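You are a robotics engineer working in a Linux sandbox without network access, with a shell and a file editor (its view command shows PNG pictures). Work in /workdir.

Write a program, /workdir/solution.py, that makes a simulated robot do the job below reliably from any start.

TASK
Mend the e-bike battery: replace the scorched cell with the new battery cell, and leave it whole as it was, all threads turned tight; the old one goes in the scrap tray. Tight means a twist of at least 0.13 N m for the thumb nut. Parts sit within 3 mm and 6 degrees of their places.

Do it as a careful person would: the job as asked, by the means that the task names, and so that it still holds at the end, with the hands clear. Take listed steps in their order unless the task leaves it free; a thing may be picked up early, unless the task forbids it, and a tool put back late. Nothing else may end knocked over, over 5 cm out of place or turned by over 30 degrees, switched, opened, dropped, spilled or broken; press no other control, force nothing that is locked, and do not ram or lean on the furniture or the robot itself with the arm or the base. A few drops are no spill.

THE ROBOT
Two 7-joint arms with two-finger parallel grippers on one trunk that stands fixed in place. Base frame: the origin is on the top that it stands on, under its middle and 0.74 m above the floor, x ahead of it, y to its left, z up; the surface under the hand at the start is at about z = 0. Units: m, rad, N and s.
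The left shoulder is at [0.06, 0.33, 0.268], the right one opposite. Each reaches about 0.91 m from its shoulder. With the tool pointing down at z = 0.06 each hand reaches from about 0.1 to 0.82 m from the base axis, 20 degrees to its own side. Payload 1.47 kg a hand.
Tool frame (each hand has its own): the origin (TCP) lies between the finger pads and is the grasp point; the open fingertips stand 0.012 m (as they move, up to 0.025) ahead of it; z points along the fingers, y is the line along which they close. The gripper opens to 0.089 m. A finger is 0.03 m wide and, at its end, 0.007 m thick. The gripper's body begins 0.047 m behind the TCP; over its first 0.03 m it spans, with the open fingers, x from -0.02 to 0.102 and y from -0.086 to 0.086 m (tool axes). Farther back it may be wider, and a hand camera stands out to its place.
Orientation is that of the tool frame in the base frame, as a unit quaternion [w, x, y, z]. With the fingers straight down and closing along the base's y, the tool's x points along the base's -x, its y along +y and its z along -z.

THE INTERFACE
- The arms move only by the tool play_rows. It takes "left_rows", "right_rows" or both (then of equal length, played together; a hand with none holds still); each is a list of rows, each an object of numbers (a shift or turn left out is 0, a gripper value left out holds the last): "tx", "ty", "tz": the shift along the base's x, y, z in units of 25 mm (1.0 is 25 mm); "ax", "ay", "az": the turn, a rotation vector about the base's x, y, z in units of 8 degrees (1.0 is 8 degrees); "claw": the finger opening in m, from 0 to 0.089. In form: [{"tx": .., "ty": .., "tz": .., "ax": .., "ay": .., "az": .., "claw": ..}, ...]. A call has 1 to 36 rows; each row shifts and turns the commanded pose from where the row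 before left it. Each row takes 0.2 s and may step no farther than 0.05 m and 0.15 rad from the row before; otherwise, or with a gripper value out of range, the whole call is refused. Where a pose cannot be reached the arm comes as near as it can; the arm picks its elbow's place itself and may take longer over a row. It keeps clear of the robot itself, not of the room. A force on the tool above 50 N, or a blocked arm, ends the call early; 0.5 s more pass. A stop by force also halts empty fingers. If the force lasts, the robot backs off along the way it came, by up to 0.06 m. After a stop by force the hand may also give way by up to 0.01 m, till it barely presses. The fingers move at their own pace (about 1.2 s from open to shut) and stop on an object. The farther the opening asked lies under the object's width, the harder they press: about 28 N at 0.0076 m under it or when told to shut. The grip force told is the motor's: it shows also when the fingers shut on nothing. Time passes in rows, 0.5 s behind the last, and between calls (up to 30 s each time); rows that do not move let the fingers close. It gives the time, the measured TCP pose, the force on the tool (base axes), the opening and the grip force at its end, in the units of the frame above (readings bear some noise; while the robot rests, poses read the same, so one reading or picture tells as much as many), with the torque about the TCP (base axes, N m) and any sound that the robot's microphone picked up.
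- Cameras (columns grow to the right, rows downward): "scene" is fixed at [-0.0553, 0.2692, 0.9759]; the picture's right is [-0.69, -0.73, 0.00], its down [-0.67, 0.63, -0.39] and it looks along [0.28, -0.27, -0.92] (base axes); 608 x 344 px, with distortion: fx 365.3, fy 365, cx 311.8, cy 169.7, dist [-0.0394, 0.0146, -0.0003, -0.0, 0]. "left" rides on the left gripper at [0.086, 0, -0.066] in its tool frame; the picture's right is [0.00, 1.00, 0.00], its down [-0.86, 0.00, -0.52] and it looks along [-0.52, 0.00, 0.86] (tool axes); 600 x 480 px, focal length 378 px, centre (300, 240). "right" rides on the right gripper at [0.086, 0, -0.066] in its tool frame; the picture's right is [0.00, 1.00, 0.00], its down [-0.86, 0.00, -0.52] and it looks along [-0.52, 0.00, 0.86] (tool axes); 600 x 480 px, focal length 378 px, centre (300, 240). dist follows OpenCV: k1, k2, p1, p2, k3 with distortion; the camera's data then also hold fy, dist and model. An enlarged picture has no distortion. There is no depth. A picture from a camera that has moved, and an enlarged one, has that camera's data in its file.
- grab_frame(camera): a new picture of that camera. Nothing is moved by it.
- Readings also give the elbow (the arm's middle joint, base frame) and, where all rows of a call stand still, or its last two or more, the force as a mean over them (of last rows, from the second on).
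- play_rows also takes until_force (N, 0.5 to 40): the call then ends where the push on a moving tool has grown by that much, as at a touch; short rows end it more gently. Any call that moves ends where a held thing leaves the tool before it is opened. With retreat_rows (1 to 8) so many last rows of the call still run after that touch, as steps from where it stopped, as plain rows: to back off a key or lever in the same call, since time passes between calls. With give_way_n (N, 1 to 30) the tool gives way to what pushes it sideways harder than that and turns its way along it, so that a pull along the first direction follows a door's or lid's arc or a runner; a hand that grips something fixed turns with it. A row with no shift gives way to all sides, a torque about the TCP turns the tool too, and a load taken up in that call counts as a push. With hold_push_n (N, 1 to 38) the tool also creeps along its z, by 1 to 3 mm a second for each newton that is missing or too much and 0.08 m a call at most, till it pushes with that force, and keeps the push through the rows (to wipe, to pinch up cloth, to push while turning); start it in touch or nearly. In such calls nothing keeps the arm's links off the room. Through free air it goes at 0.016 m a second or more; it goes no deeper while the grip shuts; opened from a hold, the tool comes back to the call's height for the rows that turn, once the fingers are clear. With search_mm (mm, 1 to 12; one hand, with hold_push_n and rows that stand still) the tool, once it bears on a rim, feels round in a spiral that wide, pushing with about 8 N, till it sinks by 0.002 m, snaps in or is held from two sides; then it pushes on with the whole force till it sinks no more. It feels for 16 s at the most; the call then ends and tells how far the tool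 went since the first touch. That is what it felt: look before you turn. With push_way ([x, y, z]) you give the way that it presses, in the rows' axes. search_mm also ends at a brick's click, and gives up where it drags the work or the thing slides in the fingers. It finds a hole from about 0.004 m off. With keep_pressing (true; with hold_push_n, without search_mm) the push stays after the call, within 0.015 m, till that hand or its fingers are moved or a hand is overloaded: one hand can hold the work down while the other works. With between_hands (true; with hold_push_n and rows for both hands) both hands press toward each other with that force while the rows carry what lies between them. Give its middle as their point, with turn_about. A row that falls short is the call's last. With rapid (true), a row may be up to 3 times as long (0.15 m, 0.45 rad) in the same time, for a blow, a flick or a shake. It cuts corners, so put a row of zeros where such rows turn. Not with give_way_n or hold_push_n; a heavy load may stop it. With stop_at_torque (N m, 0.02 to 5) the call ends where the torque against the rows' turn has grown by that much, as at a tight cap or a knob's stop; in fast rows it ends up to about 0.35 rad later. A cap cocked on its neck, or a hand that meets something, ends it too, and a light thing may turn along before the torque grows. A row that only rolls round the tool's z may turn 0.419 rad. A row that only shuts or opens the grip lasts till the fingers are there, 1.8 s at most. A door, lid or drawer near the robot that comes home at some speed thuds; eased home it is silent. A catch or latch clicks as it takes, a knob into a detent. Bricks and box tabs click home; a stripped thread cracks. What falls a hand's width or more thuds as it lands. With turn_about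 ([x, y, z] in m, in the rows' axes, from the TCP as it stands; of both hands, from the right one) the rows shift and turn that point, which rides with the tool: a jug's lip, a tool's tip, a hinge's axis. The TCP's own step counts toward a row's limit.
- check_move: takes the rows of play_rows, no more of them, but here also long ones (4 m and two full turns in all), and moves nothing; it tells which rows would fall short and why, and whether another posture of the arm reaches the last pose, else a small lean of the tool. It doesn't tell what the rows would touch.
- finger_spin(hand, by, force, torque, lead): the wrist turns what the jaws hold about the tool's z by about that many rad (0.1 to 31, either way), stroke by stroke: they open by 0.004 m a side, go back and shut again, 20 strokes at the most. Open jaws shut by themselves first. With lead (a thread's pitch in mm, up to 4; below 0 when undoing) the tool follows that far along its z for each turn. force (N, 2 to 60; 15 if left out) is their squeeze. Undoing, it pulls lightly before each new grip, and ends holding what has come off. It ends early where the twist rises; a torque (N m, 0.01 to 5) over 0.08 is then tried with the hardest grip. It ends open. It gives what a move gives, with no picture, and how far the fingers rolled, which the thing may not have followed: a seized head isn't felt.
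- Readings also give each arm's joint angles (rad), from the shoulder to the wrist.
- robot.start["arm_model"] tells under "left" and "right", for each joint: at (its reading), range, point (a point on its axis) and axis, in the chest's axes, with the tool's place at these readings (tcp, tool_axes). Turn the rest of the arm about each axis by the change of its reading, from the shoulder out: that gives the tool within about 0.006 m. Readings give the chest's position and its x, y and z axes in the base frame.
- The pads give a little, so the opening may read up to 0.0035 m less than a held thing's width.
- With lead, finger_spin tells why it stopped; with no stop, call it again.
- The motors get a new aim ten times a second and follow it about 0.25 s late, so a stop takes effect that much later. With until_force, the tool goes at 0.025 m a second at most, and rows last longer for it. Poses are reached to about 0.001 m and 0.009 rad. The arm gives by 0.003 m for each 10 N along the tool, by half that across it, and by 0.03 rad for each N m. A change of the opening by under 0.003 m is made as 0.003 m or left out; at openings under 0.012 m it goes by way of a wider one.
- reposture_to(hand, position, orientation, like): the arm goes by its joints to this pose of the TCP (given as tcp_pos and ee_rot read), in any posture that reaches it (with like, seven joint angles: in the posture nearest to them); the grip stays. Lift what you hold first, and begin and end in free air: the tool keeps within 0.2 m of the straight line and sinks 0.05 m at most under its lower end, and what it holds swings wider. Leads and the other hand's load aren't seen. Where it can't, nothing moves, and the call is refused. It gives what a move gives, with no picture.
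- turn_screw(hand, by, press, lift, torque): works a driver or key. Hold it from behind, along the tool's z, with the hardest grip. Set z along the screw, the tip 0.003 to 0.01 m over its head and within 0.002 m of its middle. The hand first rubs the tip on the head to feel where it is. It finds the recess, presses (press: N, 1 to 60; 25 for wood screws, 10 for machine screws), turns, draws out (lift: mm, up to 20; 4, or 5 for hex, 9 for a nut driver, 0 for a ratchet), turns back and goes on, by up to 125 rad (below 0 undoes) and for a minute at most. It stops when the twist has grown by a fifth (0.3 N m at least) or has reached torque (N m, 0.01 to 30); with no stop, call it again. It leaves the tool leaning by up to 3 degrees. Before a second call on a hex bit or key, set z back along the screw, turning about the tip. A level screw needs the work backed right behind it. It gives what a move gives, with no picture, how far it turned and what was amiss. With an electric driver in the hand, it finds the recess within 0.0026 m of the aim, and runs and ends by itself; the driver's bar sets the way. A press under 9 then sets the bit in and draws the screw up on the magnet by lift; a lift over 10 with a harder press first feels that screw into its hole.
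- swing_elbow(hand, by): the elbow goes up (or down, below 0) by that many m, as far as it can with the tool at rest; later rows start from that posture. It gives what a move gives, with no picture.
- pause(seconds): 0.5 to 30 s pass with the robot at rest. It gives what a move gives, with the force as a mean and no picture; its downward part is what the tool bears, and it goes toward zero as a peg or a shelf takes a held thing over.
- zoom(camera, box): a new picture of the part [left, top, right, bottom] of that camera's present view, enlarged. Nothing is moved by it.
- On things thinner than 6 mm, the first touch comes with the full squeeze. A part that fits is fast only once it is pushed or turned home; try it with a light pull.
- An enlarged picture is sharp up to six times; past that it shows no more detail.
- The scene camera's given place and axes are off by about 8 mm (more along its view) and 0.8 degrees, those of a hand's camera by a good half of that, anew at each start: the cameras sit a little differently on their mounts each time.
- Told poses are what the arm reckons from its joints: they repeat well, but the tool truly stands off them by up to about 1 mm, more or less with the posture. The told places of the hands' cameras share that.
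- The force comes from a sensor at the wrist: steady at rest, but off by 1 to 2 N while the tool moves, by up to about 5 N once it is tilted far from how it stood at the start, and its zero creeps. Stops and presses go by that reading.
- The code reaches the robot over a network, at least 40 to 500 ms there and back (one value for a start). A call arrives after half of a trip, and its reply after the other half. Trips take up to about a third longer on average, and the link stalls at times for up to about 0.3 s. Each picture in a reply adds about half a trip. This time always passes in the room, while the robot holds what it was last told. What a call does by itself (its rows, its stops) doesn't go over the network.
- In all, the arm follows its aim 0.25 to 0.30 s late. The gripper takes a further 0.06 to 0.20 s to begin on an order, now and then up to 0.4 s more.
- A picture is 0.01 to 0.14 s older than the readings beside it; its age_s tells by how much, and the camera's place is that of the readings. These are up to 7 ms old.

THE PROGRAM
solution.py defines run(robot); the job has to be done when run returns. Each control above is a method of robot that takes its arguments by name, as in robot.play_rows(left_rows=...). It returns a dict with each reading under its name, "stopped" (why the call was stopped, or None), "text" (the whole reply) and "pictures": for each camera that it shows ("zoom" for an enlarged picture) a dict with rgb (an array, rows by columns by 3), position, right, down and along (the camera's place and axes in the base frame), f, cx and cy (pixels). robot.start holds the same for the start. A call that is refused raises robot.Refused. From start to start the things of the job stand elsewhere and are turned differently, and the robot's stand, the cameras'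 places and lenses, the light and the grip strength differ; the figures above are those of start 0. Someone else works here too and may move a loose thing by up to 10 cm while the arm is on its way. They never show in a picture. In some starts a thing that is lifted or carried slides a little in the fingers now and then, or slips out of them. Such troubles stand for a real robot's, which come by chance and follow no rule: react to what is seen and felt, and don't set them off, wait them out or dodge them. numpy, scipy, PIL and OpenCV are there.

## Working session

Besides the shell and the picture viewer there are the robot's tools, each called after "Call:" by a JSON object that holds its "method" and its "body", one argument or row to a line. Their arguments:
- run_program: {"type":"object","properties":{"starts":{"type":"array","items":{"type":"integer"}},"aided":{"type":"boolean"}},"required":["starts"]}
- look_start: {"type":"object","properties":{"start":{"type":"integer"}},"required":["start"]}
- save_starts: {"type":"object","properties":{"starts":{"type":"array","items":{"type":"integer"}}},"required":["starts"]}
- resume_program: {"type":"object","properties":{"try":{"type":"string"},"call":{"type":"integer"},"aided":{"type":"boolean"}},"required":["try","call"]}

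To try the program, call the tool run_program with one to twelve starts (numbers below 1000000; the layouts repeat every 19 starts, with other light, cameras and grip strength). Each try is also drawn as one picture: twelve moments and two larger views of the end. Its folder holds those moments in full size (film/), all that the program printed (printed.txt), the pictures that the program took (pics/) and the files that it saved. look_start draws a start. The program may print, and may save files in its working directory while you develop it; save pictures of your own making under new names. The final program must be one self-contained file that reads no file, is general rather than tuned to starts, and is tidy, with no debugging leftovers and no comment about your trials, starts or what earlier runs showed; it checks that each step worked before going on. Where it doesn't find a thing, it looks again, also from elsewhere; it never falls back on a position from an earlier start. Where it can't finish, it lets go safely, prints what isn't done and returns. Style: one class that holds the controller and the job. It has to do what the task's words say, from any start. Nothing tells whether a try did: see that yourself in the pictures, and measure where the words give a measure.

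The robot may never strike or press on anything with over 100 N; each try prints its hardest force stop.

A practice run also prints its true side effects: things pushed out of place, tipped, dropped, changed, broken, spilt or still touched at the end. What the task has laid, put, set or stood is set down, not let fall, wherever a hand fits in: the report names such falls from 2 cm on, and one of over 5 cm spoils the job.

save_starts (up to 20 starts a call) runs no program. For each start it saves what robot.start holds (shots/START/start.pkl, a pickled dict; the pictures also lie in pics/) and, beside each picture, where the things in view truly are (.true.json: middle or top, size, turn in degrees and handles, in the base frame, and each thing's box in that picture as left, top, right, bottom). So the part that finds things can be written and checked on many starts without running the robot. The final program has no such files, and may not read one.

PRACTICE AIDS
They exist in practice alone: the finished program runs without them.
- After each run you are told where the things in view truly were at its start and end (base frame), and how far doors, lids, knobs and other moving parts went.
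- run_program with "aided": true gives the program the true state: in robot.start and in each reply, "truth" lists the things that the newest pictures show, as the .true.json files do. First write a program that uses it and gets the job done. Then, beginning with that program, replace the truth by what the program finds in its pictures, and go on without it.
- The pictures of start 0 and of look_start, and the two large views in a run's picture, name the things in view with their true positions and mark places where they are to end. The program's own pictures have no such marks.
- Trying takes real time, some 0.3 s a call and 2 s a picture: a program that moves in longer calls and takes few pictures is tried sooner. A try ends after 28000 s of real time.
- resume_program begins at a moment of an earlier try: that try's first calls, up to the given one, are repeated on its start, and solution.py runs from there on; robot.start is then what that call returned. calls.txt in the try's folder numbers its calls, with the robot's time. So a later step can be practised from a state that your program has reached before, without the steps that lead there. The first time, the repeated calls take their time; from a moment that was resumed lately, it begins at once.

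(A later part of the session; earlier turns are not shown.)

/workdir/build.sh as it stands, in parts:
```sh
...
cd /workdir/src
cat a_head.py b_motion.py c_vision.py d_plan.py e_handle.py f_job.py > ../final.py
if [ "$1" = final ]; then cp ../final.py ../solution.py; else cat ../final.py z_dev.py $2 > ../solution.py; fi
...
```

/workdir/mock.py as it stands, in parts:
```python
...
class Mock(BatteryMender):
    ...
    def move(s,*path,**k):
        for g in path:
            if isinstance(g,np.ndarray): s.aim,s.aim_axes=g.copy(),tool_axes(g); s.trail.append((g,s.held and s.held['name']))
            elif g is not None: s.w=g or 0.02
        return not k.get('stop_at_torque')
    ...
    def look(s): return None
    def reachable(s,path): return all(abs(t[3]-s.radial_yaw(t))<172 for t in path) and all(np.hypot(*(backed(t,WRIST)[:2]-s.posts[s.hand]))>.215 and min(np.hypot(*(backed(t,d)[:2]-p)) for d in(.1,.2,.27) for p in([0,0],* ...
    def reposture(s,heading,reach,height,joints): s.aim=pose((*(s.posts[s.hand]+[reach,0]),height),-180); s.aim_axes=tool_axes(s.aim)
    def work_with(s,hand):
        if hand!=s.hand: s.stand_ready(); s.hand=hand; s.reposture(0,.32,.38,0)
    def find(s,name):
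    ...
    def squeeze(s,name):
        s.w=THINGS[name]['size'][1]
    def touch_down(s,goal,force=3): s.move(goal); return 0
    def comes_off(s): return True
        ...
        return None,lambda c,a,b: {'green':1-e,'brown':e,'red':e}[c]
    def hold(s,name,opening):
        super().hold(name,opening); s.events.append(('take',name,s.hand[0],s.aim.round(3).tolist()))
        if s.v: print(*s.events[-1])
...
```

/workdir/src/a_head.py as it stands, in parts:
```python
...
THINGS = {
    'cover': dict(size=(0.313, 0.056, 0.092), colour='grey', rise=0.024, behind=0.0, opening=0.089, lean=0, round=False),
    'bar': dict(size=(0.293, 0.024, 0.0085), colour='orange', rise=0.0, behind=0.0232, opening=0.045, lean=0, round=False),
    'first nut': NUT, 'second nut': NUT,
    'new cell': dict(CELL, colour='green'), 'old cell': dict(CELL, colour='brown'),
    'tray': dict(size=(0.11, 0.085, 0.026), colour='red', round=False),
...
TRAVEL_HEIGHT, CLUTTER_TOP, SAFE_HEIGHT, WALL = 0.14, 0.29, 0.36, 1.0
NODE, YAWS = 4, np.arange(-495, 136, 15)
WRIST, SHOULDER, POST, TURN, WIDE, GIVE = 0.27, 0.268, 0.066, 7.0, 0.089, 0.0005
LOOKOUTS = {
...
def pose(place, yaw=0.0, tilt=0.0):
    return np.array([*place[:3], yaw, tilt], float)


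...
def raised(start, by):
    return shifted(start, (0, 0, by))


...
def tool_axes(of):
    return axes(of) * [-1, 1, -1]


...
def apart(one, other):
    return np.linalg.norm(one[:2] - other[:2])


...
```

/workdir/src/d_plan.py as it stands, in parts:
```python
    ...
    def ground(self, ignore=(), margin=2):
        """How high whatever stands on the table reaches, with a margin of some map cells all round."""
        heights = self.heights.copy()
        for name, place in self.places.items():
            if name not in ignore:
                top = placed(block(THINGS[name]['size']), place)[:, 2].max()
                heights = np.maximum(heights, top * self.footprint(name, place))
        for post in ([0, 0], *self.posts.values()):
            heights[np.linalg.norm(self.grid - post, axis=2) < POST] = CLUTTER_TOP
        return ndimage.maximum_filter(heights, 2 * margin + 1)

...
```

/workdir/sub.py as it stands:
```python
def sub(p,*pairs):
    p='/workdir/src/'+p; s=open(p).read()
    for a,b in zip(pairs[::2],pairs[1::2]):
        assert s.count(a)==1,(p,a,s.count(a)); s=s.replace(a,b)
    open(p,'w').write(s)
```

```bash
cd /workdir && cat src/c_vision.py src/z_dev.py
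```

```text
    # ---- Seeing ----

    def snapshot(self, hand, picture):
        """A picture with the tool's pose, and with its colours told relative to those of the blue table."""
        told = Rotation.from_matrix(np.stack([picture[key] for key in ('right', 'down', 'along')], 1)).as_matrix()
        tool = told @ LENS_AXES.T
        light = np.log(cv2.GaussianBlur(picture['rgb'].astype(np.float32), (0, 0), 0.9) + 4)
        tone = np.dstack([light[..., 0] - light[..., 1], light[..., 2] - light[..., 1], light.mean(axis=2)])
        some = tone[::4, ::4].reshape(-1, 3)
        some = some[some[:, 2] > 3.5]
        if hand not in self.table_tone:
            blueness = some[:, 1] - some[:, 0]
            self.table_tone[hand] = np.median(some[blueness > np.percentile(blueness, 95) - 0.1], axis=0)
        for _ in range(3):
            alike = np.linalg.norm(some[:, :2] - self.table_tone[hand][:2], axis=1) < 0.08
            if alike.mean() > 0.03:
                self.table_tone[hand] = np.median(some[alike], axis=0)
        return dict(hand=hand, rgb=picture['rgb'], tone=tone - self.table_tone[hand], tool=tool,
                    tcp=picture['position'] - tool @ LENS_PLACE[hand], width=self.reading[hand + '_grip_width'],
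                    f=picture['f'], centre=np.array([picture['cx'], picture['cy']]) - 0.5)

    def lens(self, hand, error=None):
        """The camera's true place and axes in the tool frame."""
        error = self.lens_error[hand] if error is None else error
        return LENS_PLACE[hand] + LENS_AXES @ error[:3], LENS_AXES @ Rotation.from_rotvec(error[3:]).as_matrix()

    def calibrate(self, views):
        """Find how a camera sits on its mount from where the open fingertips show in its pictures."""
        hand, top = views[0]['hand'], 260
        grey = np.percentile([view['rgb'][top:].max(axis=2) for view in views], 70, axis=0).astype(np.float32)
        dark = cv2.resize(grey, None, fx=4, fy=4) < 0.62 * np.median(grey[:40])
        labels = ndimage.label(ndimage.binary_opening(dark, iterations=6))[0]
        marks = []
        for side, column in ((-1, 80), (1, 520)):
            rows, columns = np.nonzero(labels == labels[4 * 170, 4 * column])
            end = np.sort(rows)[30]
            inner = side * np.sort(side * columns[rows < end + 400])[30]
            marks.append(np.array([inner + 0.5, end + 0.5]) / 4 + [-0.5, top - 0.5])

        def misfit(error):
            origin, lens_axes = self.lens(hand, error)
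            view = dict(views[0], origin=origin, axes=lens_axes)
            shown = [np.diag(self.project(view, np.array([PAD_EDGE, FINGER_END]) * [1, side, 1])) for side in (-1, 1)]
            return np.r_[np.ravel(np.subtract(shown, marks)) / 0.5, error[:3] / 0.003, error[3:] / 0.005]

        error = least_squares(misfit, np.zeros(6), x_scale=0.001).x
        if np.linalg.norm(error[:3]) < 0.02:
            self.lens_error[hand] = error

    def develop(self, view):
        """Give a snapshot the camera's true pose and the mask of what the fingers leave free, and map it."""
        origin, lens_axes = self.lens(view['hand'])
        view.update(origin=view['tcp'] + view['tool'] @ origin, axes=view['tool'] @ lens_axes, masks={})
        free = np.ones(view['rgb'].shape[:2], np.uint8)
        for spans in hand_boxes(view['width'] - 0.001)[0]:
            pixels = self.project(view, box(spans) @ view['tool'].T + view['tcp'])
            cv2.fillConvexPoly(free, cv2.convexHull(pixels.clip(-5000, 5000).astype(np.int32)), 0)
        view['free'] = free.astype(np.float32)
        self.carve(view)
        return view

    def grab(self):
        return self.snapshot(self.hand, self.call('grab_frame', camera=self.hand)['pictures'][self.hand])

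    def look(self):
        """Take a picture with the hand in free air, which also tells finely where the hand stands."""
        view = self.develop(self.grab())
        self.follow(view)
        return view

    @staticmethod
    def project(view, points):
        local = (points - view['origin']) @ view['axes']
        return local[..., :2] / np.maximum(local[..., 2:], 1e-4) * view['f'] + view['centre']

    @staticmethod
    def sample(image, pixels):
        return ndimage.map_coordinates(image, [pixels[..., 1], pixels[..., 0]], order=1)

    def mask(self, view, colour):
        """How surely each pixel has a colour, from 0 to 1. A plus joins colours."""
        if '+' in colour:
            return np.minimum(1, sum(self.mask(view, part) for part in colour.split('+')))
        if colour not in view['masks']:
            red, blue, light = np.moveaxis(view['tone'], -1, 0)
            off_table = ramp(np.hypot(red, blue), 0.09, 0.16)
            hue, depth = np.degrees(np.arctan2(blue + 0.17, red - 0.22)), np.hypot(blue + 0.17, red - 0.22)

            def tinted(middle, spread, least):
                return ramp(np.abs(wrap(hue - middle)), spread + 4, spread - 4) * ramp(depth, least - 0.1, least + 0.1)

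            view['masks'][colour] = (view['free'] * {
                'table': lambda: (1 - off_table) * ramp(light, -1.5, -1.3),
                'grey': lambda: off_table * ramp(depth, 0.2, 0.14) * ramp(blue, -0.23, -0.2) * ramp(light, -1.7, -1.5),
                'green': lambda: tinted(-165, 35, 0.4),
                'red': lambda: tinted(0, 25, 0.33),
                'orange': lambda: tinted(-46, 18, 0.4),
                'brass': lambda: np.maximum(tinted(-78, 24, 0.2), off_table * ramp(light, 0.45, 0.65)),
                'wood': lambda: tinted(-48, 20, 0.3) * ramp(light, -1.4, -1.2),
                'brown': lambda: tinted(-45, 35, 0.17) * ramp(light, -0.3, -0.5),
            }[colour]()).astype(np.float32)
        return view['masks'][colour]

    def carve(self, view):
        """Lower the height map to the rays along which the view sees bare table, or the flat wooden block."""
        for colour, level, holes in (('table', 0, 1), ('wood', 0.03, 25)):
            bare = cv2.morphologyEx((self.mask(view, colour) > 0.5).astype(np.uint8), cv2.MORPH_OPEN, np.ones((3, 3)))
            _, labels, patches, _ = cv2.connectedComponentsWithStats(bare)
            bare = (bare * (patches[labels, cv2.CC_STAT_AREA] > 2500)).astype(np.float32)
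            bare = cv2.erode(cv2.dilate(bare, np.ones((holes, holes))), np.ones((holes + 6, holes + 6)))
            for z in np.arange(level, CLUTTER_TOP, 0.01):
                higher = (self.heights > z + 0.005) & (self.heights < WALL)
                pixels = self.project(view, np.c_[self.grid[higher], np.full(higher.sum(), z)])
                self.heights[higher] = np.where(self.sample(bare, pixels) > 0.9, z, self.heights[higher])

    def candidates(self, name, views, near, radius):
        """Places within a radius, at the height and tilt of near, where the views show a thing's colours."""
        thing, step = THINGS[name], 0.004
        points = block(np.maximum(np.subtract(thing['size'], 0.008), 0), step)
        colours = np.where((name == 'new cell') & (points[:, 2] > thing['size'][2] / 2 - RED_END), 'red', thing['colour'])
        points = placed(points, pose((0, 0, near[2]), 0, near[4]))
        layers = np.linspace(points[:, 2].min(), points[:, 2].max(), 1 + 2 * (np.ptp(points[:, 2]) > 0.03))
        layer = np.abs(points[:, 2:] - layers).argmin(axis=1)
        rim = int(np.abs(points[:, :2]).max() / step) + 8
        count = int(radius / step) + rim
        grid = near[:2] + step * (np.moveaxis(np.indices((2 * count + 1,) * 2), 0, -1) - count)
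        parts = []
        for index, colour in sorted(set(zip(layer, colours))):
            inside = points[(layer == index) & (colours == colour)]
            level = np.dstack([grid, np.full(grid.shape[:2], inside[:, 2].mean())])
            hits, misses = (sum(self.sample(self.mask(view, shade), self.project(view, level)) for view in views)
                            for shade in (colour, 'table'))
            parts.append((inside, ((hits - 2 * misses) / (hits + 2 * misses + 0.3)).astype(np.float32)))
        yaws = [0] if thing['round'] and not near[4] else range(0, 360 if near[4] else 180, 4)
        scores = np.zeros((len(yaws), *grid.shape[:2]))
        for score, yaw in zip(scores, yaws):
            for inside, evidence in parts:
                body = np.zeros((2 * rim + 1,) * 2, np.float32)
                body[tuple((placed(inside, pose((0, 0, 0), yaw))[:, :2] / step + rim).round().astype(int).T)] = 1
                ring = cv2.dilate(body, np.ones((11, 11))) - cv2.dilate(body, np.ones((5, 5)))
                score += (cv2.filter2D(evidence, -1, body / body.sum())
                          - cv2.filter2D(np.maximum(evidence, 0), -1, 0.7 * ring / ring.sum())) / len(parts)
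        best = np.where(np.linalg.norm(grid - near[:2], axis=2) <= radius, scores.max(axis=0), -1)
        for _ in range(5):
            peak = np.unravel_index(best.argmax(), best.shape)
            if best[peak] < 0.12:
                return
            yaw = yaws[scores[:, peak[0], peak[1]].argmax()]
            yield pose((*grid[peak], near[2]), near[3] + wrap(yaw - near[3], 360 if near[4] else 180), near[4])
            best[np.linalg.norm(grid - grid[peak], axis=2) < max(0.03, thing['size'][0] / 3)] = -1

    @staticmethod
    def outlines(name):
        """The convex pieces that show a thing's pose: their corners, and 1 if its colour is inside, else -1."""
        size = THINGS[name]['size']
        if THINGS[name]['round']:
            turns = np.linspace(0, 2 * np.pi, 20, endpoint=False)
            ends = (0.6, 1) if 'nut' in name else (-1, 1)
            return [(np.array([[np.cos(a), np.sin(a), end] for a in turns for end in ends]) * size / 2, 1)]
        plates = [(block(PLATE_SIZE) + [x, 0, size[2] / 2], -1) for x in PLATES if name == 'bar']
        return [(block(size), 1)] + plates

    def edges(self, view, name, at, reach):
        """Points of a thing's outline in view, with the normals there and where along them the edge is seen."""
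        colour = THINGS[name]['colour'] + ('+red' if name == 'new cell' else '')
        half = np.divide(THINGS[name]['size'], 2)
        nearest = placed(np.clip((view['origin'] - at[:3]) @ axes(at), -half, half), at)
        towards = Rotation.align_vectors([nearest - view['origin']], [[0, 0, 1]])[0].as_matrix()
        found = []
        for corners, sign in self.outlines(name):
            flat = self.project(dict(view, axes=towards), placed(corners, at)).astype(np.float32)
            loop = corners[cv2.convexHull(flat, clockwise=False, returnPoints=False)[:, 0]]
            for start, end in zip(loop, np.roll(loop, -1, axis=0)):
                count = int(np.linalg.norm(end - start) / 0.002) + 1
                found += [(start + (end - start) * (k + 0.5) / count, (end - start) * sign) for k in range(count)]
        points, runs = np.moveaxis(np.array(found), 1, 0)
        pixels = self.project(view, placed(points, at))
        tangents = self.project(view, placed(points + 1e-3 * runs, at)) - pixels
        normals = tangents[:, ::-1] * [1, -1] / (np.linalg.norm(tangents, axis=1)[:, None] + 1e-12)
        probes = pixels[:, None] + normals[:, None] * np.arange(-reach, reach + 1)[:, None]
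        shown = self.sample(view['free'], probes).min(axis=1) > 0.99
        profile = self.sample(self.mask(view, colour), probes[shown])
        sharp = (profile[:, :2].max(axis=1) > 0.7) & (profile[:, -2:].min(axis=1) < 0.3)
        offsets = np.where(sharp, profile.sum(axis=1) - reach - 0.5, np.nan)
        return points[shown], normals[shown], pixels[shown] + normals[shown] * offsets[:, None]

    def fit(self, name, views, at, in_hand=False, with_ends=False):
        """Fit a thing's outline to the views. Gives its pose and the share of the outline that they bear out."""
        forward, up = pose(axes(at)[:, 0]), pose((0, 0, 1))
        ways = [forward, up, pose((0, 0, 0), 0, 300)] if in_hand else [pose((1, 0, 0)), pose((0, 1, 0))]
        if not in_hand and (at[4] or not THINGS[name]['round']):
            ways.append(pose((0, 0, 0), 300))
        for reach in (12, 8, 5, 4):
            edges = [self.edges(view, name, at, reach) for view in views]

            def misfit(change):
                return np.concatenate([
                    ((self.project(view, placed(points, at + change @ ways)) - seen) * normals).sum(axis=1)
                    for view, (points, normals, seen) in zip(views, edges)])

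            change = least_squares(lambda change: np.r_[np.nan_to_num(misfit(change)), change / 0.01],
                                   np.zeros(len(ways)), loss='soft_l1', x_scale=0.001).x
            borne = np.abs(misfit(change)) < 2.5
            at = at + change @ ways
        shares = [borne.sum() / max(len(borne), 12)]
        if with_ends:
            ends = np.abs(np.concatenate([points[:, 0] for points, _, _ in edges])) > THINGS[name]['size'][0] / 2 - 1e-4
            shares.append(1.5 * borne[ends].sum() / max(ends.sum(), 6))
        return at, min(shares)

    def likeliest(self, name, views, places):
        """Of some poses of a thing, the one whose outline the views bear out best."""
        def support(place):
            seen = np.concatenate([self.edges(view, name, place, 9)[2][:, 0] for view in views])
            return np.isfinite(seen).sum() - 5 * np.isnan(seen).sum()

        return max(places, key=support)

    def sag(self, view, at):
        """How far the top of the held cover lies under a pose, going by how wide it looks row by row."""
        _, width, height = THINGS['cover']['size']
        grey, depths = ndimage.median_filter(self.mask(view, 'grey')[:220], (1, 9)) > 0.5, []
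        for row in range(0, 220, 5):
            left, right = 300 - np.argmin(grey[row, 300::-1]), 300 + np.argmin(grey[row, 300:])
            if left < 280 and right > 320:
                ray = view['axes'] @ np.r_[[(left + right) / 2, row] - view['centre'], view['f']]
                depths.append(at[2] + height / 2 - view['origin'][2] - ray[2] * width / (right - left))
        return np.median(depths) if len(depths) > 10 else 0.0

    def sunk(self, view, at):
        """How far along its axis a cell lies under a pose, going by where its red end begins. None if unseen."""
        spine, heights = axes(at)[:, 2], np.arange(-0.012, 0.05, 0.0005)
        side = np.cross(spine, np.cross(view['origin'] - at[:3], spine))
        if np.linalg.norm(side) < 0.4 * np.linalg.norm(view['origin'] - at[:3]):
            return None
        line = at[:3] + side / np.linalg.norm(side) * CELL['size'][0] / 2 + heights[:, None] * spine
        red = self.sample(self.mask(view, 'red'), self.project(view, line)) > 0.5
        starts = [k for k in range(8, len(red) - 12) if red[k:k + 12].all() and not red[k - 8:k].any()]
        return CELL['size'][2] / 2 - RED_END - heights[starts[0]] if starts else None



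# ======== development only ========
import pickle, sys, time, traceback
np.set_printoptions(precision=4, suppress=True, linewidth=220)


class Recorder:
    def __init__(self, robot, out):
        self._r, self._o, self.start, self.Refused = robot, out, robot.start, robot.Refused
        pickle.dump(robot.start, out); out.flush()

    def __getattr__(self, name):
        def f(**a):
            try:
                r = getattr(self._r, name)(**a)
            except self._r.Refused as e:
                pickle.dump((name, a, str(e)), self._o); self._o.flush(); raise
            pickle.dump((name, a, dict(r)), self._o); self._o.flush()
            return r
        return f


def short(v):
    if isinstance(v, np.ndarray): return np.array2string(v, precision=4, suppress_small=True, separator=' ', max_line_width=999).replace('  ', ' ')
    if isinstance(v, dict) and 'rgb' in v: return '<view %s>' % v.get('n')
    if isinstance(v, list) and len(v) > 2 and isinstance(v[0], dict): return '<%d views>' % len(v)
    if isinstance(v, (list, tuple)): return '[' + ', '.join(short(x) for x in v[:6]) + (', ..]' if len(v) > 6 else ']')
    if isinstance(v, (float, np.floating)): return '%.4g' % v
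    if callable(v) or hasattr(v, '__next__'): return '~'
    return str(v)[:200]


class Dev(BatteryMender):
    depth, calls, pics, truth = 0, 0, 0, {}

    def __init__(self, robot, log='log.txt'):
        self.log = open(log, 'w'); self.t0 = time.time()
        super().__init__(robot)

    def say(self, *a):
        print('%4d %6.1f ' % (self.calls, self.reading['time_s']) + ' ' * self.depth + ' '.join(map(str, a)), file=self.log, flush=True)

    def call(self, control, **a):
        self.calls += 1
        r = super().call(control, **a)
        if control == 'check_move':
            if 'every row' not in r['text']: self.say('check:', r['text'][:230].replace('\n', ' '))
        elif control != 'grab_frame':
            h = self.hand; extra = [l for l in r['text'].split('\n') if l and not l.startswith(('left_', 'right_', 'chest', 'head', 'time_s', 'stops so', 'right joints', 'left joints'))]
            self.say(control[:4], len(a.get(h + '_rows', ())), {k: v for k, v in a.items() if k not in (h + '_rows', 'hand', 'orientation')} or '', 'aim', short(self.aim), 'at', r[h + '_tcp_pos'], 'w', r[h + '_grip_width'], 'g', r[h + '_grip_force'], 'F', r[h + '_force'], 'J', str(np.round(r[h + '_joint angles'], 1).tolist()).replace(' ', ''), '!! ' + ' | '.join(extra)[:260] if extra else '')
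        elif r.get('truth'):
            for t in r['truth']:
                if 'centre' in t and self.truth.get(t['name']) != (t['centre'], t.get('yaw'), t.get('tilt')):
                    self.truth[t['name']] = (t['centre'], t.get('yaw'), t.get('tilt'))
                    if not self.held: self.say('TRUTH', t['name'], *self.truth[t['name']])
        return r

    step, skip = -1, 0

    def dump(self):
        keys = 'heights places seats lost spent battery site lens_error table_tone hand aim aim_axes held calls step'.split()
        with open('states.pkl' if self.log.name == 'log.txt' else '/dev/null', 'ab') as f: pickle.dump({k: getattr(self, k) for k in keys}, f)

    def attempt(self, step, *a):
        if a: return super().attempt(step, *a)
        self.step += 1
        if self.step < self.skip: return None
        self.dump()
        return super().attempt(step, *a)

    def grab(self):
        v = super().grab(); v['n'] = self.calls; return v


def traced(name, brief=False):
    def f(self, *a, **k):
        if name in ('recover', 'seat', 'put_aside'): self.dump()
        if not brief: self.say('>', name, *map(short, a), *('%s=%s' % (x, short(y)) for x, y in k.items()))
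        self.depth += 1; t = time.process_time()
        try:
            r = getattr(BatteryMender, name)(self, *a, **k)
        except RuntimeError as e:
            self.depth -= 1; self.say('<', name, 'RAISED', e); raise
        self.depth -= 1
        if brief or r is not None: self.say('<', name, *(map(short, a) if brief else ()), '=', short(r), '(%.1fs)' % (time.process_time() - t) if time.process_time() - t > 0.5 else '')
        return r
    setattr(Dev, name, f)


for _n in 'survey find pick put seat unscrew screw_on take_off put_on scrap_old_cell fit_new_cell work_with recover let_go approach inspect_row measure_load fetch find_old_cell cell_in_seat put_aside tip_over give_up make_room'.split():
    if hasattr(BatteryMender, _n): traced(_n)
for _n in 'fit spot touch_down comes_off sunk sag'.split():
    traced(_n, True)


def run(robot):
    m = Dev(Recorder(robot, open('rec.pkl', 'wb')))
    try:
        m.run()
    except Exception:
        traceback.print_exc(file=m.log); print('CRASH', traceback.format_exc()[-100:])
    m.say('END real %.0f s' % (time.time() - m.t0), 'lens', short(m.lens_error['right'])); m.log.flush()
```

```bash
cd /workdir && python - <<'EOF'
s=open('mock.py').read()
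s=s.replace("""    def reposture(s,heading,reach,height,joints): s.aim=pose((*(s.posts[s.hand]+[reach,0]),height),-180); s.aim_axes=tool_axes(s.aim)
""","""    def reposture(s,tool,joints): s.aim=tool; s.aim_axes=tool_axes(s.aim)
    def ease_elbow(s,path): return False
""")
s=s.replace("s.reposture(0,.32,.38,0)","s.reposture(pose((*(s.posts[hand]+[.32,0]),.38),-180),0)")
s=s.replace("""    def hold(s,name,opening):
        super().hold(name,opening);""","""    def hold(s,name,opening,*a):
        super().hold(name,opening,*a);""")
s=s.replace("def touch_down(s,goal,force=3): s.move(goal); return 0","def touch_down(s,goal,force=3): s.move(raised(goal,.004*('nut' in s.held['name'] and goal[2]>.1))); return 0")
s=s.replace("""        s.w=THINGS[name]['size'][1]
""","""        s.w=THINGS[name]['size'][1]; return False
""")
s=s.replace("*s.posts.values()))>.115 for t in path)","*s.posts.values()))>.115 and min(apart(t,p) for p in s.posts.values())>.104 for t in path)")
open('mock.py','w').write(s)
EOF
nproc; time python mock.py q
```

```text
2
layout 0 The battery is mended.
    [('r', [0.007, 0.224, 0.07, -249.359, -15.0])] 5s
layout 1 The battery is mended.
    [('r', [0.414, 0.31, 0.07, -223.739, -15.0])] 3s
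layout 2 The battery is mended.
    [('r', [0.123, -0.034, 0.07, -146.652, -15.0])] 4s
layout 3 The battery is mended.
    [('r', [0.137, 0.145, 0.07, -54.182, 0.0])] 3s
layout 4 The battery is mended.
    [('r', [0.398, 0.371, 0.07, 34.106, -15.0])] 3s
layout 5 The battery is mended.
    [('r', [0.366, 0.054, 0.07, -83.502, 0.0])] 1s
layout 6 The battery is mended.
    [('l', [0.076, 0.443, 0.068, -97.824, -30.0]), ('r', [0.28, -0.06, 0.07, -84.174, 0.0])] 5s
layout 7 Stopped because there is no way to the second nut. Not done: take the second nut off; take the bar off; find the scorched cell; put the scorched cell in the scrap tray; fit the new cell; put the bar back on; put the second nut back on; put the first nut back on; put the cover back on
    [] 0s
layout 8 The battery is mended.
    [('r', [0.439, 0.304, 0.07, -1.068, -15.0])] 6s
layout 9 The battery is mended.
    [('r', [0.164, 0.307, 0.068, -172.957, -30.0]), ('r', [0.5, -0.34, 0.07, -181.302, 0.0])] 6s
layout 10 The battery is mended.
    [('r', [0.211, 0.027, 0.07, -67.877, 0.0])] 3s
layout 11 Stopped because there is no way to the second nut. Not done: take the second nut off; take the bar off; find the scorched cell; put the scorched cell in the scrap tray; fit the new cell; put the bar back on; put the second nut back on; put the first nut back on; put the cover back on
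    [] 1s
layout 12 Stopped because there is no way to the new cell. Not done: fit the new cell; put the bar back on; put the second nut back on; put the first nut back on; put the cover back on
    [] 3s
layout 13 The battery is mended.
    [('l', [0.055, 0.444, 0.068, -87.279, -30.0]), ('r', [0.34, -0.07, 0.07, -92.121, 0.0])] 4s
layout 14 The battery is mended.
    [('r', [0.154, 0.225, 0.07, -159.602, 0.0])] 2s
layout 15 The battery is mended.
    [('r', [0.329, 0.15, 0.07, -119.294, 0.0])] 4s
layout 16 The battery is mended.
    [('r', [0.179, 0.046, 0.07, -62.554, 0.0])] 3s
layout 17 The battery is mended.
    [('r', [0.186, 0.028, 0.07, -64.381, 0.0])] 3s
layout 18 The battery is mended.
    [('r', [0.233, 0.197, 0.07, -93.127, 0.0])] 3s
real	1m2.654s
user	1m1.703s
sys	0m0.938s
```

```bash
cd /workdir && cat > tmp/e7.py <<'EOF'
from sub import sub
sub('a_head.py', "= 0.27, 0.268, 0.066, 7.0,", "= 0.27, 0.268, 0.04, 7.0,")
sub('d_plan.py', "axis=2) < POST] = CLUTTER_TOP", "axis=2) < POST + 0.01 * margin] = CLUTTER_TOP")
EOF
PYTHONPATH=. python tmp/e7.py && ./build.sh && python mock.py v 7 11 12 9 0
```

```text
1355 final.py
layout 7 take cover r [0.177, 0.13, 0.084, -90.201, 0.0]
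    put cover [0.35, -0.22, 0.07, -90.201, 0.0]
take first nut r [0.176, -0.007, 0.119, -19.791, 0.0]
    put first nut [0.28, 0.05, 0.028, -120.201, 0.0]
take second nut r [0.177, 0.267, 0.119, -176.112, 0.0]
    put second nut [0.27, 0.13, 0.028, -90.201, 0.0]
take bar r [0.177, 0.13, 0.106, -90.201, 0.0]
    put bar [0.53, -0.17, 0.027, -90.201, 0.0]
take old cell r [0.177, 0.144, 0.078, -90.201, -6.969]
    put old cell [0.142, -0.15, 0.074, -114.52, -6.969]
take new cell r [0.065, 0.16, 0.07, -45.55, 0.0]
    put new cell [0.177, 0.142, 0.078, -90.201, 0.0]
take bar r [0.53, -0.17, 0.027, -90.201, 0.0]
    put bar [0.177, 0.13, 0.106, -90.201, 0.0]
take second nut r [0.27, 0.13, 0.028, -99.538, 0.0]
take first nut r [0.28, 0.05, 0.028, -120.069, 0.0]
take cover r [0.35, -0.22, 0.07, -90.201, 0.0]
    put cover [0.177, 0.13, 0.084, -90.201, 0.0]
The battery is mended.
    [('r', [0.065, 0.16, 0.07, -45.55, 0.0])] 2s
layout 11 take cover r [0.178, 0.131, 0.084, -89.924, 0.0]
    put cover [0.37, -0.26, 0.07, -164.924, 0.0]
take first nut r [0.178, -0.006, 0.119, -20.07, 0.0]
    put first nut [0.27, 0.17, 0.028, -89.924, 0.0]
take second nut r [0.178, 0.268, 0.119, -176.166, 0.0]
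    put second nut [0.52, -0.39, 0.028, -179.924, 0.0]
take bar r [0.178, 0.131, 0.106, -89.924, 0.0]
    put bar [0.27, -0.05, 0.027, -89.924, 0.0]
take old cell r [0.178, 0.145, 0.078, -89.924, -9.996]
    put old cell [0.108, -0.152, 0.074, -105.145, -9.996]
Stopped because there is no way to the new cell. Not done: fit the new cell; put the bar back on; put the second nut back on; put the first nut back on; put the cover back on
    [] 9s
layout 12 take cover r [0.228, 0.129, 0.084, -91.349, 0.0]
    put cover [0.34, 0.18, 0.07, -91.349, 0.0]
take first nut r [0.225, -0.008, 0.119, -27.08, 0.0]
    put first nut [0.3, -0.11, 0.028, -136.349, 0.0]
take second nut r [0.231, 0.266, 0.119, -16.02, 0.0]
    put second nut [0.11, 0.1, 0.028, -91.349, 0.0]
take bar r [0.228, 0.129, 0.105, -91.349, 0.0]
    put bar [0.39, -0.33, 0.027, -166.349, 0.0]
take old cell r [0.228, 0.144, 0.078, -91.349, -13.599]
    put old cell [0.147, -0.186, 0.074, -121.124, -13.599]
take new cell r [0.035, 0.228, 0.066, -56.557, 45.0]
    put new cell [0.228, 0.124, 0.074, -91.349, 45.0]
take bar r [0.39, -0.33, 0.027, -346.349, 0.0]
    put bar [0.228, 0.129, 0.105, -271.349, 0.0]
take second nut r [0.11, 0.1, 0.028, -51.633, 0.0]
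take first nut r [0.3, -0.11, 0.027, -137.49, 0.0]
take cover r [0.34, 0.18, 0.07, -91.349, 0.0]
    put cover [0.228, 0.129, 0.084, -91.349, 0.0]
The battery is mended.
    [('r', [0.035, 0.228, 0.066, -56.557, 45.0])] 5s
layout 9 take cover r [0.275, 0.131, 0.084, -90.221, 0.0]
    put cover [0.37, -0.26, 0.07, -60.221, 0.0]
take first nut r [0.275, -0.006, 0.119, -33.571, 0.0]
    put first nut [0.59, -0.28, 0.028, -180.221, 0.0]
take second nut r [0.276, 0.268, 0.119, -19.86, 0.0]
    put second nut [0.56, -0.38, 0.028, -180.221, 0.0]
take bar r [0.275, 0.131, 0.106, -90.221, 0.0]
    put bar [0.13, 0.11, 0.027, -60.221, 0.0]
take old cell r [0.275, 0.143, 0.078, -90.221, 0.0]
    put old cell [0.142, -0.111, 0.074, -110.552, 0.0]
take new cell r [0.159, 0.296, 0.066, -37.957, 45.0]
    put new cell [0.275, 0.129, 0.074, -90.221, 45.0]
take bar r [0.13, 0.11, 0.027, -60.221, 0.0]
    put bar [0.275, 0.131, 0.106, -90.221, 0.0]
take second nut r [0.56, -0.38, 0.027, -110.711, 0.0]
take first nut r [0.59, -0.28, 0.027, -129.611, 0.0]
take cover r [0.37, -0.26, 0.07, -60.221, 0.0]
    put cover [0.275, 0.131, 0.084, -90.221, 0.0]
The battery is mended.
    [('r', [0.159, 0.296, 0.066, -37.957, 45.0])] 6s
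layout 0 take cover r [0.227, 0.079, 0.084, -90.327, 0.0]
    put cover [0.4, -0.29, 0.07, -75.327, 0.0]
take first nut r [0.226, -0.058, 0.119, -31.378, 0.0]
    put first nut [0.5, -0.17, 0.027, -165.327, 0.0]
take second nut r [0.228, 0.216, 0.119, -17.065, 0.0]
    put second nut [0.32, 0.22, 0.028, -60.327, 0.0]
take bar r [0.227, 0.079, 0.106, -90.327, 0.0]
    put bar [0.6, -0.28, 0.027, -90.327, 0.0]
take old cell r [0.227, 0.094, 0.078, -90.327, -13.931]
    put old cell [0.178, -0.212, 0.074, -134.981, -13.931]
take new cell r [0.008, 0.227, 0.068, -234.359, -30.0]
    put new cell [0.513, -0.255, 0.068, -120.327, -30.0]
take new cell r [0.51, -0.26, 0.07, -126.158, 0.0]
    put new cell [0.227, 0.091, 0.078, -90.327, 0.0]
take bar r [0.6, -0.28, 0.027, -90.327, 0.0]
    put bar [0.227, 0.079, 0.106, -90.327, 0.0]
take second nut r [0.32, 0.22, 0.027, -100.301, 0.0]
take first nut r [0.5, -0.17, 0.028, -130.017, 0.0]
take cover r [0.4, -0.29, 0.07, -75.327, 0.0]
    put cover [0.227, 0.079, 0.084, -90.327, 0.0]
The battery is mended.
    [('r', [0.008, 0.227, 0.068, -234.359, -30.0]), ('r', [0.51, -0.26, 0.07, -126.158, 0.0])] 6s
```

Call:
{"method": "run_program", "body": {
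  "starts": [197,198,199,200,201,202],
  "aided": true
}}

```text
start 197: the program ran to its end; ended at 824 s after 423 calls; force stops 0; side effects: none; picture: runs/039_start197/film.png
truly, at the start (base frame, m): battery cell middle [0.066, 0.16, 0.035], turned 60.0 degrees; battery cover middle [0.175, 0.13, 0.06], turned -90.0 degrees; pack scrap top [0.142, -0.151, 0.004], turned -112.0 degrees; battery leaflet middle [0.405, 0.244, 0.133], turned -73.0 degrees; cell block middle [0.175, 0.46, 0.011], turned -90.0 degrees
truly, at the end (base frame, m): battery cell middle [0.175, 0.142, 0.043], turned 90.0 degrees; battery cover middle [0.175, 0.13, 0.06], turned -90.0 degrees; scorched cell middle [0.143, -0.15, 0.039], turned -114.0 degrees; pack scrap top [0.142, -0.151, 0.004], turned -112.0 degrees
The battery is mended.

start 198: the program ran to its end; ended at 864 s after 423 calls; force stops 0; side effects: none; picture: runs/039_start198/film.png
truly, at the start (base frame, m): battery cell middle [0.442, 0.303, 0.035], turned 10.0 degrees; battery cover middle [0.275, 0.08, 0.06], turned -90.0 degrees; pack scrap top [0.257, -0.247, 0.004], turned -81.0 degrees; battery leaflet middle [0.483, 0.001, 0.133], turned -92.0 degrees; scrap tray middle [0.257, -0.247, 0.013], turned -81.0 degrees; cell block middle [0.275, 0.41, 0.011], turned -90.0 degrees
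truly, at the end (base frame, m): battery cell middle [0.275, 0.092, 0.043], turned 101.0 degrees; battery cover middle [0.275, 0.08, 0.06], turned -90.0 degrees; scorched cell middle [0.257, -0.247, 0.039], turned -157.0 degrees; pack scrap top [0.257, -0.247, 0.004], turned -81.0 degrees; scrap tray middle [0.257, -0.247, 0.013], turned -81.0 degrees
The battery is mended.

start 199: the program ran to its end; ended at 2705 s after 3918 calls; force stops 0; side effects: none; picture: runs/039_start199/film.png
truly, at the start (base frame, m): battery cell middle [0.149, 0.305, 0.035], turned 153.0 degrees; battery cover middle [0.275, 0.13, 0.06], turned -90.0 degrees; pack scrap top [0.143, -0.111, 0.004], turned -57.0 degrees; cell block middle [0.275, 0.46, 0.011], turned -90.0 degrees; battery leaflet middle [0.485, 0.001, 0.133], turned -70.0 degrees
truly, at the end (base frame, m): 
Stopped because reposture_to was refused: it found no way there; nothing moved. Not done: fit the new cell; put the bar back on; put the second nut back on; put the first nut back on; put the cover back on

start 200: the program ran to its end; ended at 953 s after 512 calls; force stops 0; side effects: none; picture: runs/039_start200/film.png
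truly, at the start (base frame, m): battery cell middle [0.211, 0.025, 0.035], turned 41.0 degrees; battery cover middle [0.275, 0.03, 0.06], turned -90.0 degrees; pack scrap top [0.146, -0.098, 0.004], turned 10.0 degrees; battery leaflet middle [0.495, -0.024, 0.133], turned -91.0 degrees; cell block middle [0.275, 0.36, 0.011], turned -90.0 degrees; scrap tray middle [0.146, -0.098, 0.013], turned 10.0 degrees
truly, at the end (base frame, m): 
Stopped because the cover does not stay in sight. Not done: put the cover back on

start 201: the program ran to its end; ended at 1176 s after 999 calls; force stops 0; side effects: none; picture: runs/039_start201/film.png
truly, at the start (base frame, m): battery cell middle [0.032, 0.243, 0.035], turned 152.0 degrees; battery cover middle [0.175, 0.13, 0.06], turned -90.0 degrees; pack scrap top [0.105, -0.154, 0.004], turned -126.0 degrees; battery leaflet middle [0.441, 0.091, 0.133], turned -84.0 degrees; cell block middle [0.175, 0.46, 0.011], turned -90.0 degrees
truly, at the end (base frame, m): battery cell middle [0.175, 0.142, 0.043], turned 180.0 degrees; battery cover middle [0.175, 0.13, 0.06], turned -90.0 degrees; scorched cell middle [0.106, -0.152, 0.039], turned -104.0 degrees; pack scrap top [0.105, -0.154, 0.004], turned -126.0 degrees
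The battery is mended.

start 202: the program ran to its end; ended at 1021 s after 702 calls; force stops 0; side effects: none; picture: runs/039_start202/film.png
truly, at the start (base frame, m): battery cell middle [0.026, 0.244, 0.035], turned 63.0 degrees; battery cover middle [0.225, 0.13, 0.06], turned -90.0 degrees; pack scrap top [0.147, -0.187, 0.004], turned -54.0 degrees; battery leaflet middle [0.508, 0.011, 0.133], turned -101.0 degrees; cell block middle [0.225, 0.46, 0.011], turned -90.0 degrees
truly, at the end (base frame, m): battery cell middle [0.225, 0.142, 0.043], turned -35.0 degrees; battery cover middle [0.225, 0.13, 0.06], turned -90.0 degrees; scorched cell middle [0.147, -0.187, 0.039], turned -122.0 degrees; pack scrap top [0.147, -0.187, 0.004], turned -54.0 degrees
The battery is mended.
```

```bash
cd /workdir && cat sm.sh lg.sh; ./sm.sh 039 12
```

```text
#!/bin/bash
# sm.sh NNN: troubles per try
for d in $(ls -d /workdir/runs/$1* | sort -V); do echo == $(basename $d); grep "^ *[0-9]* *[0-9.]* < .*RAISED\|END\|thud\|left the tool\|Error\|crack\|force on the tool rose\|blocked" $d/log.txt | sed 's/  */ /g; s/ play .*!!/ !!/' | cut -c1-150 | head -${2:-12}; done
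#!/bin/bash
# lg.sh run from to [width]: log without plain moves; runs of check lines are folded
f=$(ls -d /workdir/runs/$1 | head -1)/log.txt
awk -v n=${2:-34} -v m=${3:-99999} '($1>=n && $1<=m) || !($1 ~ /^[0-9]+$/)' $f | grep -v ' play .*J \[[-0-9.,]*\] $' | grep -v '> approach\|> work_with\|  repo \|TRUTH battery cell\|< fit \|comes_off = False\|> let_go\|> find\|< put = True\|< pick = True\|< seat =' | sed 's/  */ /g; s/\[ /[/g; s/ \]/]/g; s/ (right hand)//; s/the force on the tool changed by as much.*/touch/; s/the torque grew by.*/torque/; s/ hand would fall short: row [0-9, ]*(/ /' | awk '/check:/{c++; if(c==1) print; next} {if(c>1) print "   ..." c " checks"; c=0; print} END{if(c>1) print "   ..." c " checks"}' | cut -c1-${4:-200}
== 039_start197
 423 824.3 END real 734 s lens [ 0.0038 0.0022 -0.0041 -0.0012 0.0009 -0.0032]
== 039_start198
 152 330.9 !! stopped in row 5 (right hand): the held thing left the tool; the commanded pose is now the measured one
 152 330.9 < take_off RAISED the bar slipped out of the fingers
 423 863.8 END real 761 s lens [-0.0036 0.0001 -0.0076 -0.0011 -0.0003 0.0057]
== 039_start199
 847 774.2 < fit_new_cell RAISED there is no way to the new cell
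1745 1342.9 < fit_new_cell RAISED there is no way to the new cell
2642 1911.6 < fit_new_cell RAISED there is no way to the new cell
3507 2450.4 < fit_new_cell RAISED there is no way to the new cell
3917 2701.2 < fit_new_cell RAISED reposture_to was refused: it found no way there; nothing moved
3918 2704.5 END real 4440 s lens [ 0.0032 0.0037 0.0059 -0.0002 0.0016 0.0014]
== 039_start200
 371 773.3 < put_on RAISED the cover does not stay in sight
 406 817.4 < put_on RAISED the cover does not stay in sight
 441 861.8 < put_on RAISED the cover does not stay in sight
 476 905.7 < put_on RAISED the cover does not stay in sight
 511 949.5 < put_on RAISED the cover does not stay in sight
 512 952.5 END real 836 s lens [ 0.0005 0.0056 0.0057 -0.0007 0.0013 0.0071]
== 039_start201
 921 1000.7 < put_on RAISED the right arm fell short
 999 1176.2 END real 1088 s lens [ 0.001 0.004 -0.0064 -0.002 0.0004 -0.0001]
== 039_start202
 51 75.6 !! heard: thud | stopped in row 12 (right hand): the held thing left the tool; the commanded pose is now the measured one
 51 75.6 < take_off RAISED the cover slipped out of the fingers
 231 310.4 < take_off RAISED there is no room for the second nut
 290 386.7 !! heard: thud | stopped in row 15 (right hand): the held thing left the tool; the commanded pose is now the measured one
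 290 386.7 < scrap_old_cell RAISED the old cell slipped out of the fingers
 354 465.1 < scrap_old_cell RAISED the old cell does not lie as it did
 376 493.0 < scrap_old_cell RAISED the old cell does not lie as it did
 394 512.4 < scrap_old_cell RAISED the old cell does not lie as it did
 488 604.4 !! heard: thud | stopped in row 11 (right hand): the held thing left the tool; the commanded pose is now the measured one
 488 604.4 < fit_new_cell RAISED the new cell slipped out of the fingers
 702 1021.2 END real 941 s lens [ 0.0048 0.0007 0.0016 0. 0.0008 -0.0055]
```

```bash
cd /workdir && ./lg.sh 039_start200 325 372 210; echo; ./lg.sh 039_start201 900 960 260
```

```text
 337 717.2 play 8 {'stop_at_torque': 0.1} aim [0.2747 -0.1069 0.1145 -223.8972 0.] at [0.274, -0.1064, 0.1129] w 0.0194 g 27.9 F [-0.3, -1.0, 0.7] J [0.7,-0.4,0.1,2.8,0.0,0.7,-1.4] !! stopped in row 2: torque
 339 727.9 play 36 {'stop_at_torque': 0.24} aim [0.2747 -0.1069 0.1145 -103.8972 0.] at [0.2747, -0.1072, 0.1152] w 0.0202 g 28.0 F [0.1, 0.3, 0.6] J [0.7,-0.4,0.2,2.8,0.1,0.7,-1.1] !! stopped in row 21: torque
 340 730.0 < screw_on = True 
 340 730.0 > put_on cover
 340 730.0 > fetch cover 0
 340 730.0 > pick cover ~ 0.089
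 343 737.2 < approach = [[0.311 -0.3377 0.23 -180.2823 0.], [0.361 -0.3379 0.18 -180.2823 0.], [0.361 -0.3379 0.07 -180.2823 0.], [0.361 -0.3379 0.092 -180.2823 0.], [0.361 -0.3379 0.102 -180.2823 0.]] 
 344 737.2 < spot cover [<view 344>] [0.361 -0.3379 0.046 -180.2823 0.] 0.14 = None (1.1s)
 346 741.0 < approach = [[0.38 -0.3 0.36 -174.6442 0.]] 
 347 741.0 < spot cover [<view 347>] [0.361 -0.3379 0.046 -180.2823 0.] 0.3 0.4 = [0.3613 -0.3381 0.046 -180.247 0.] (1.6s)
 349 745.2 < approach = [[0.3113 -0.3378 0.23 -180.247 0.], [0.3613 -0.3381 0.18 -180.247 0.], [0.3613 -0.3381 0.07 -180.247 0.], [0.3613 -0.3381 0.092 -180.247 0.], [0.3613 -0.3381 0.102 -180.247 0.]] 
 350 745.2 < spot cover [<view 350>] [0.3613 -0.3381 0.046 -180.247 0.] 0.14 = None (1.1s)
 352 748.9 < approach = [[0.38 -0.3 0.36 -174.6442 0.]] 
 353 748.9 < spot cover [<view 353>] [0.3613 -0.3381 0.046 -180.247 0.] 0.3 0.4 = [0.3607 -0.338 0.046 -180.2626 0.] (1.7s)
 355 753.3 < approach = [[0.3107 -0.3378 0.23 -180.2626 0.], [0.3607 -0.338 0.18 -180.2626 0.], [0.3607 -0.338 0.07 -180.2626 0.], [0.3607 -0.338 0.092 -180.2626 0.], [0.3607 -0.338 0.102 -180.2626 0.]] 
 356 753.3 < spot cover [<view 356>] [0.3607 -0.338 0.046 -180.2626 0.] 0.14 = None (1.2s)
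 358 757.1 < approach = [[0.38 -0.3 0.36 -174.6442 0.]] 
 359 757.1 < spot cover [<view 359>] [0.3607 -0.338 0.046 -180.2626 0.] 0.3 0.4 = [0.361 -0.338 0.046 -180.2764 0.] (1.7s)
 361 761.4 < approach = [[0.311 -0.3378 0.23 -180.2764 0.], [0.361 -0.338 0.18 -180.2764 0.], [0.361 -0.338 0.07 -180.2764 0.], [0.361 -0.338 0.092 -180.2764 0.], [0.361 -0.338 0.102 -180.2764 0.]] 
 362 761.4 < spot cover [<view 362>] [0.361 -0.338 0.046 -180.2764 0.] 0.14 = None (1.1s)
 364 765.2 < approach = [[0.38 -0.3 0.36 -174.6442 0.]] 
 365 765.2 < spot cover [<view 365>] [0.361 -0.338 0.046 -180.2764 0.] 0.3 0.4 = [0.3611 -0.3381 0.046 -180.3962 0.] (1.7s)
 367 769.6 < approach = [[0.3111 -0.3378 0.23 -180.3962 0.], [0.3611 -0.3381 0.18 -180.3962 0.], [0.3611 -0.3381 0.07 -180.3962 0.], [0.3611 -0.3381 0.092 -180.3962 0.], [0.3611 -0.3381 0.102 -180.3962 0.]] 
 368 769.6 < spot cover [<view 368>] [0.3611 -0.3381 0.046 -180.3962 0.] 0.14 = None (1.1s)
 370 773.3 < approach = [[0.38 -0.3 0.36 -174.6442 0.]] 
 371 773.3 < spot cover [<view 371>] [0.3611 -0.3381 0.046 -180.3962 0.] 0.3 0.4 = [0.3609 -0.3381 0.046 -180.3393 0.] (1.6s)
 371 773.3 < pick RAISED the cover does not stay in sight
 371 773.3 < fetch RAISED the cover does not stay in sight
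 371 773.3 < put_on RAISED the cover does not stay in sight
 371 773.3 > recover

 900 943.2 check: right row 1: the arm would meet the other arm; short by 0.004 m and 0.0 rad; another posture of the arm reaches the last pose)
   ...18 checks
 917 943.2 < pick = False (7.0s)
 918 943.2 check: right row 1: the arm would meet the other arm; short by 0.004 m and 0.0 rad; another posture of the arm reaches the last pose)
   ...2 checks
 920 999.5 play 6 aim [0.1749 0.2667 0.36 -205.6543 0.0509] at [0.175, 0.2666, 0.1362] w 0.0312 g 0.0 F [0.2, 0.1, -0.4] J [1.4,0.6,-0.1,1.6,0.0,1.0,1.8] !! right hand out of reach, approached as far as the arm can: row 1 (row 1: the arm would meet the other a
 921 1000.7 paus 0 {'seconds': 0.5} aim [0.1749 0.2667 0.36 -205.6543 0.0509] at [0.175, 0.2667, 0.1363] w 0.0308 g 0.1 F [0.1, 0.4, -0.3] J [1.4,0.6,-0.1,1.6,0.0,1.0,1.8] 
 921 1000.7 < work_with RAISED the right arm fell short
 921 1000.7 < fetch RAISED the right arm fell short
 921 1000.7 < put_on RAISED the right arm fell short
 921 1000.7 > recover
 923 1003.0 play 1 aim [0.175 0.2667 0.16 -205.6542 -0.1117] at [0.175, 0.2667, 0.1363] w 0.0408 g 0.2 F [0.2, 0.2, -0.4] J [1.4,0.6,-0.1,1.6,0.0,1.0,1.8] !! right hand out of reach, approached as far as the arm can: row 1 (row 1: the arm would meet the other 
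 924 1004.2 paus 0 {'seconds': 0.5} aim [0.175 0.2667 0.16 -205.6542 -0.1117] at [0.175, 0.2667, 0.1363] w 0.0408 g 0.1 F [0.0, 0.2, -0.5] J [1.4,0.6,-0.1,1.6,0.0,1.0,1.8] 
 924 1004.2 > make_room
 925 1004.2 check: right row 2: the arm would meet the other arm; short by 0.05 m and 0.0 rad; no clear posture reaches the last pose from here; it does with the tool turned by [-0.087, 0.244, 0.0] rad about the base ax
   ...2 checks
 928 1005.8 > put_on first nut
 928 1005.8 > fetch first nut 0
 928 1005.8 > pick first nut ~ 0.04
 931 1011.5 < approach = [[0.2694 0.1814 0.1075 -112.2716 0.], [0.2694 0.1814 0.0675 -112.2716 0.], [0.2694 0.1814 0.0275 -112.2716 0.], [0.2694 0.1814 0.0495 -112.2716 0.], [0.2694 0.1814 0.0495 -112.2716 0.]] 
 932 1011.5 TRUTH contact rail [0.175, 0.13, 0.083] -90.0 0
 932 1011.5 TRUTH thumb nut [0.27, 0.181, 0.007] 179.0 0
 932 1011.5 < spot first nut [<view 932>] [0.2694 0.1814 0.006 -180. 0.] 0.14 = [0.2697 0.1814 0.006 -180. 0.] 
 940 1021.1 > screw_on first nut
 940 1021.1 > seat ~ 0.007
 942 1025.9 < approach = [[0.1746 -0.0071 0.1445 -19.5432 0.], [0.1746 -0.0071 0.1145 -19.5432 0.], [0.1746 -0.0071 0.1145 -199.5432 0.], [0.1746 -0.0071 0.1445 -199.5432 0.]] 
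 942 1025.9 > measure_load
 945 1029.4 play 12 {'until_force': 3.0} aim [0.1746 -0.0071 0.0965 -19.5432 0.] at [0.1746, -0.0068, 0.122] w 0.02 g 27.8 F [-1.2, -0.5, 0.6] J [1.0,-0.3,0.2,2.6,0.1,0.8,-1.6] !! stopped in row 7: touch
 945 1029.4 < touch_down [0.1746 -0.0071 0.1145 -19.5432 0.] = 0.0075 
 946 1030.8 play 7 {'until_force': 6} aim [0.1746 -0.0071 0.0965 -19.5432 0.] at [0.1748, -0.0063, 0.12] w 0.02 g 27.8 F [-0.3, 0.1, 0.7] J [1.0,-0.3,0.2,2.6,0.1,0.8,-1.6] !! stopped in row 3: touch
 946 1030.8 < touch_down [0.1746 -0.0071 0.1145 -19.5432 0.] 6 = 0.0055 
```

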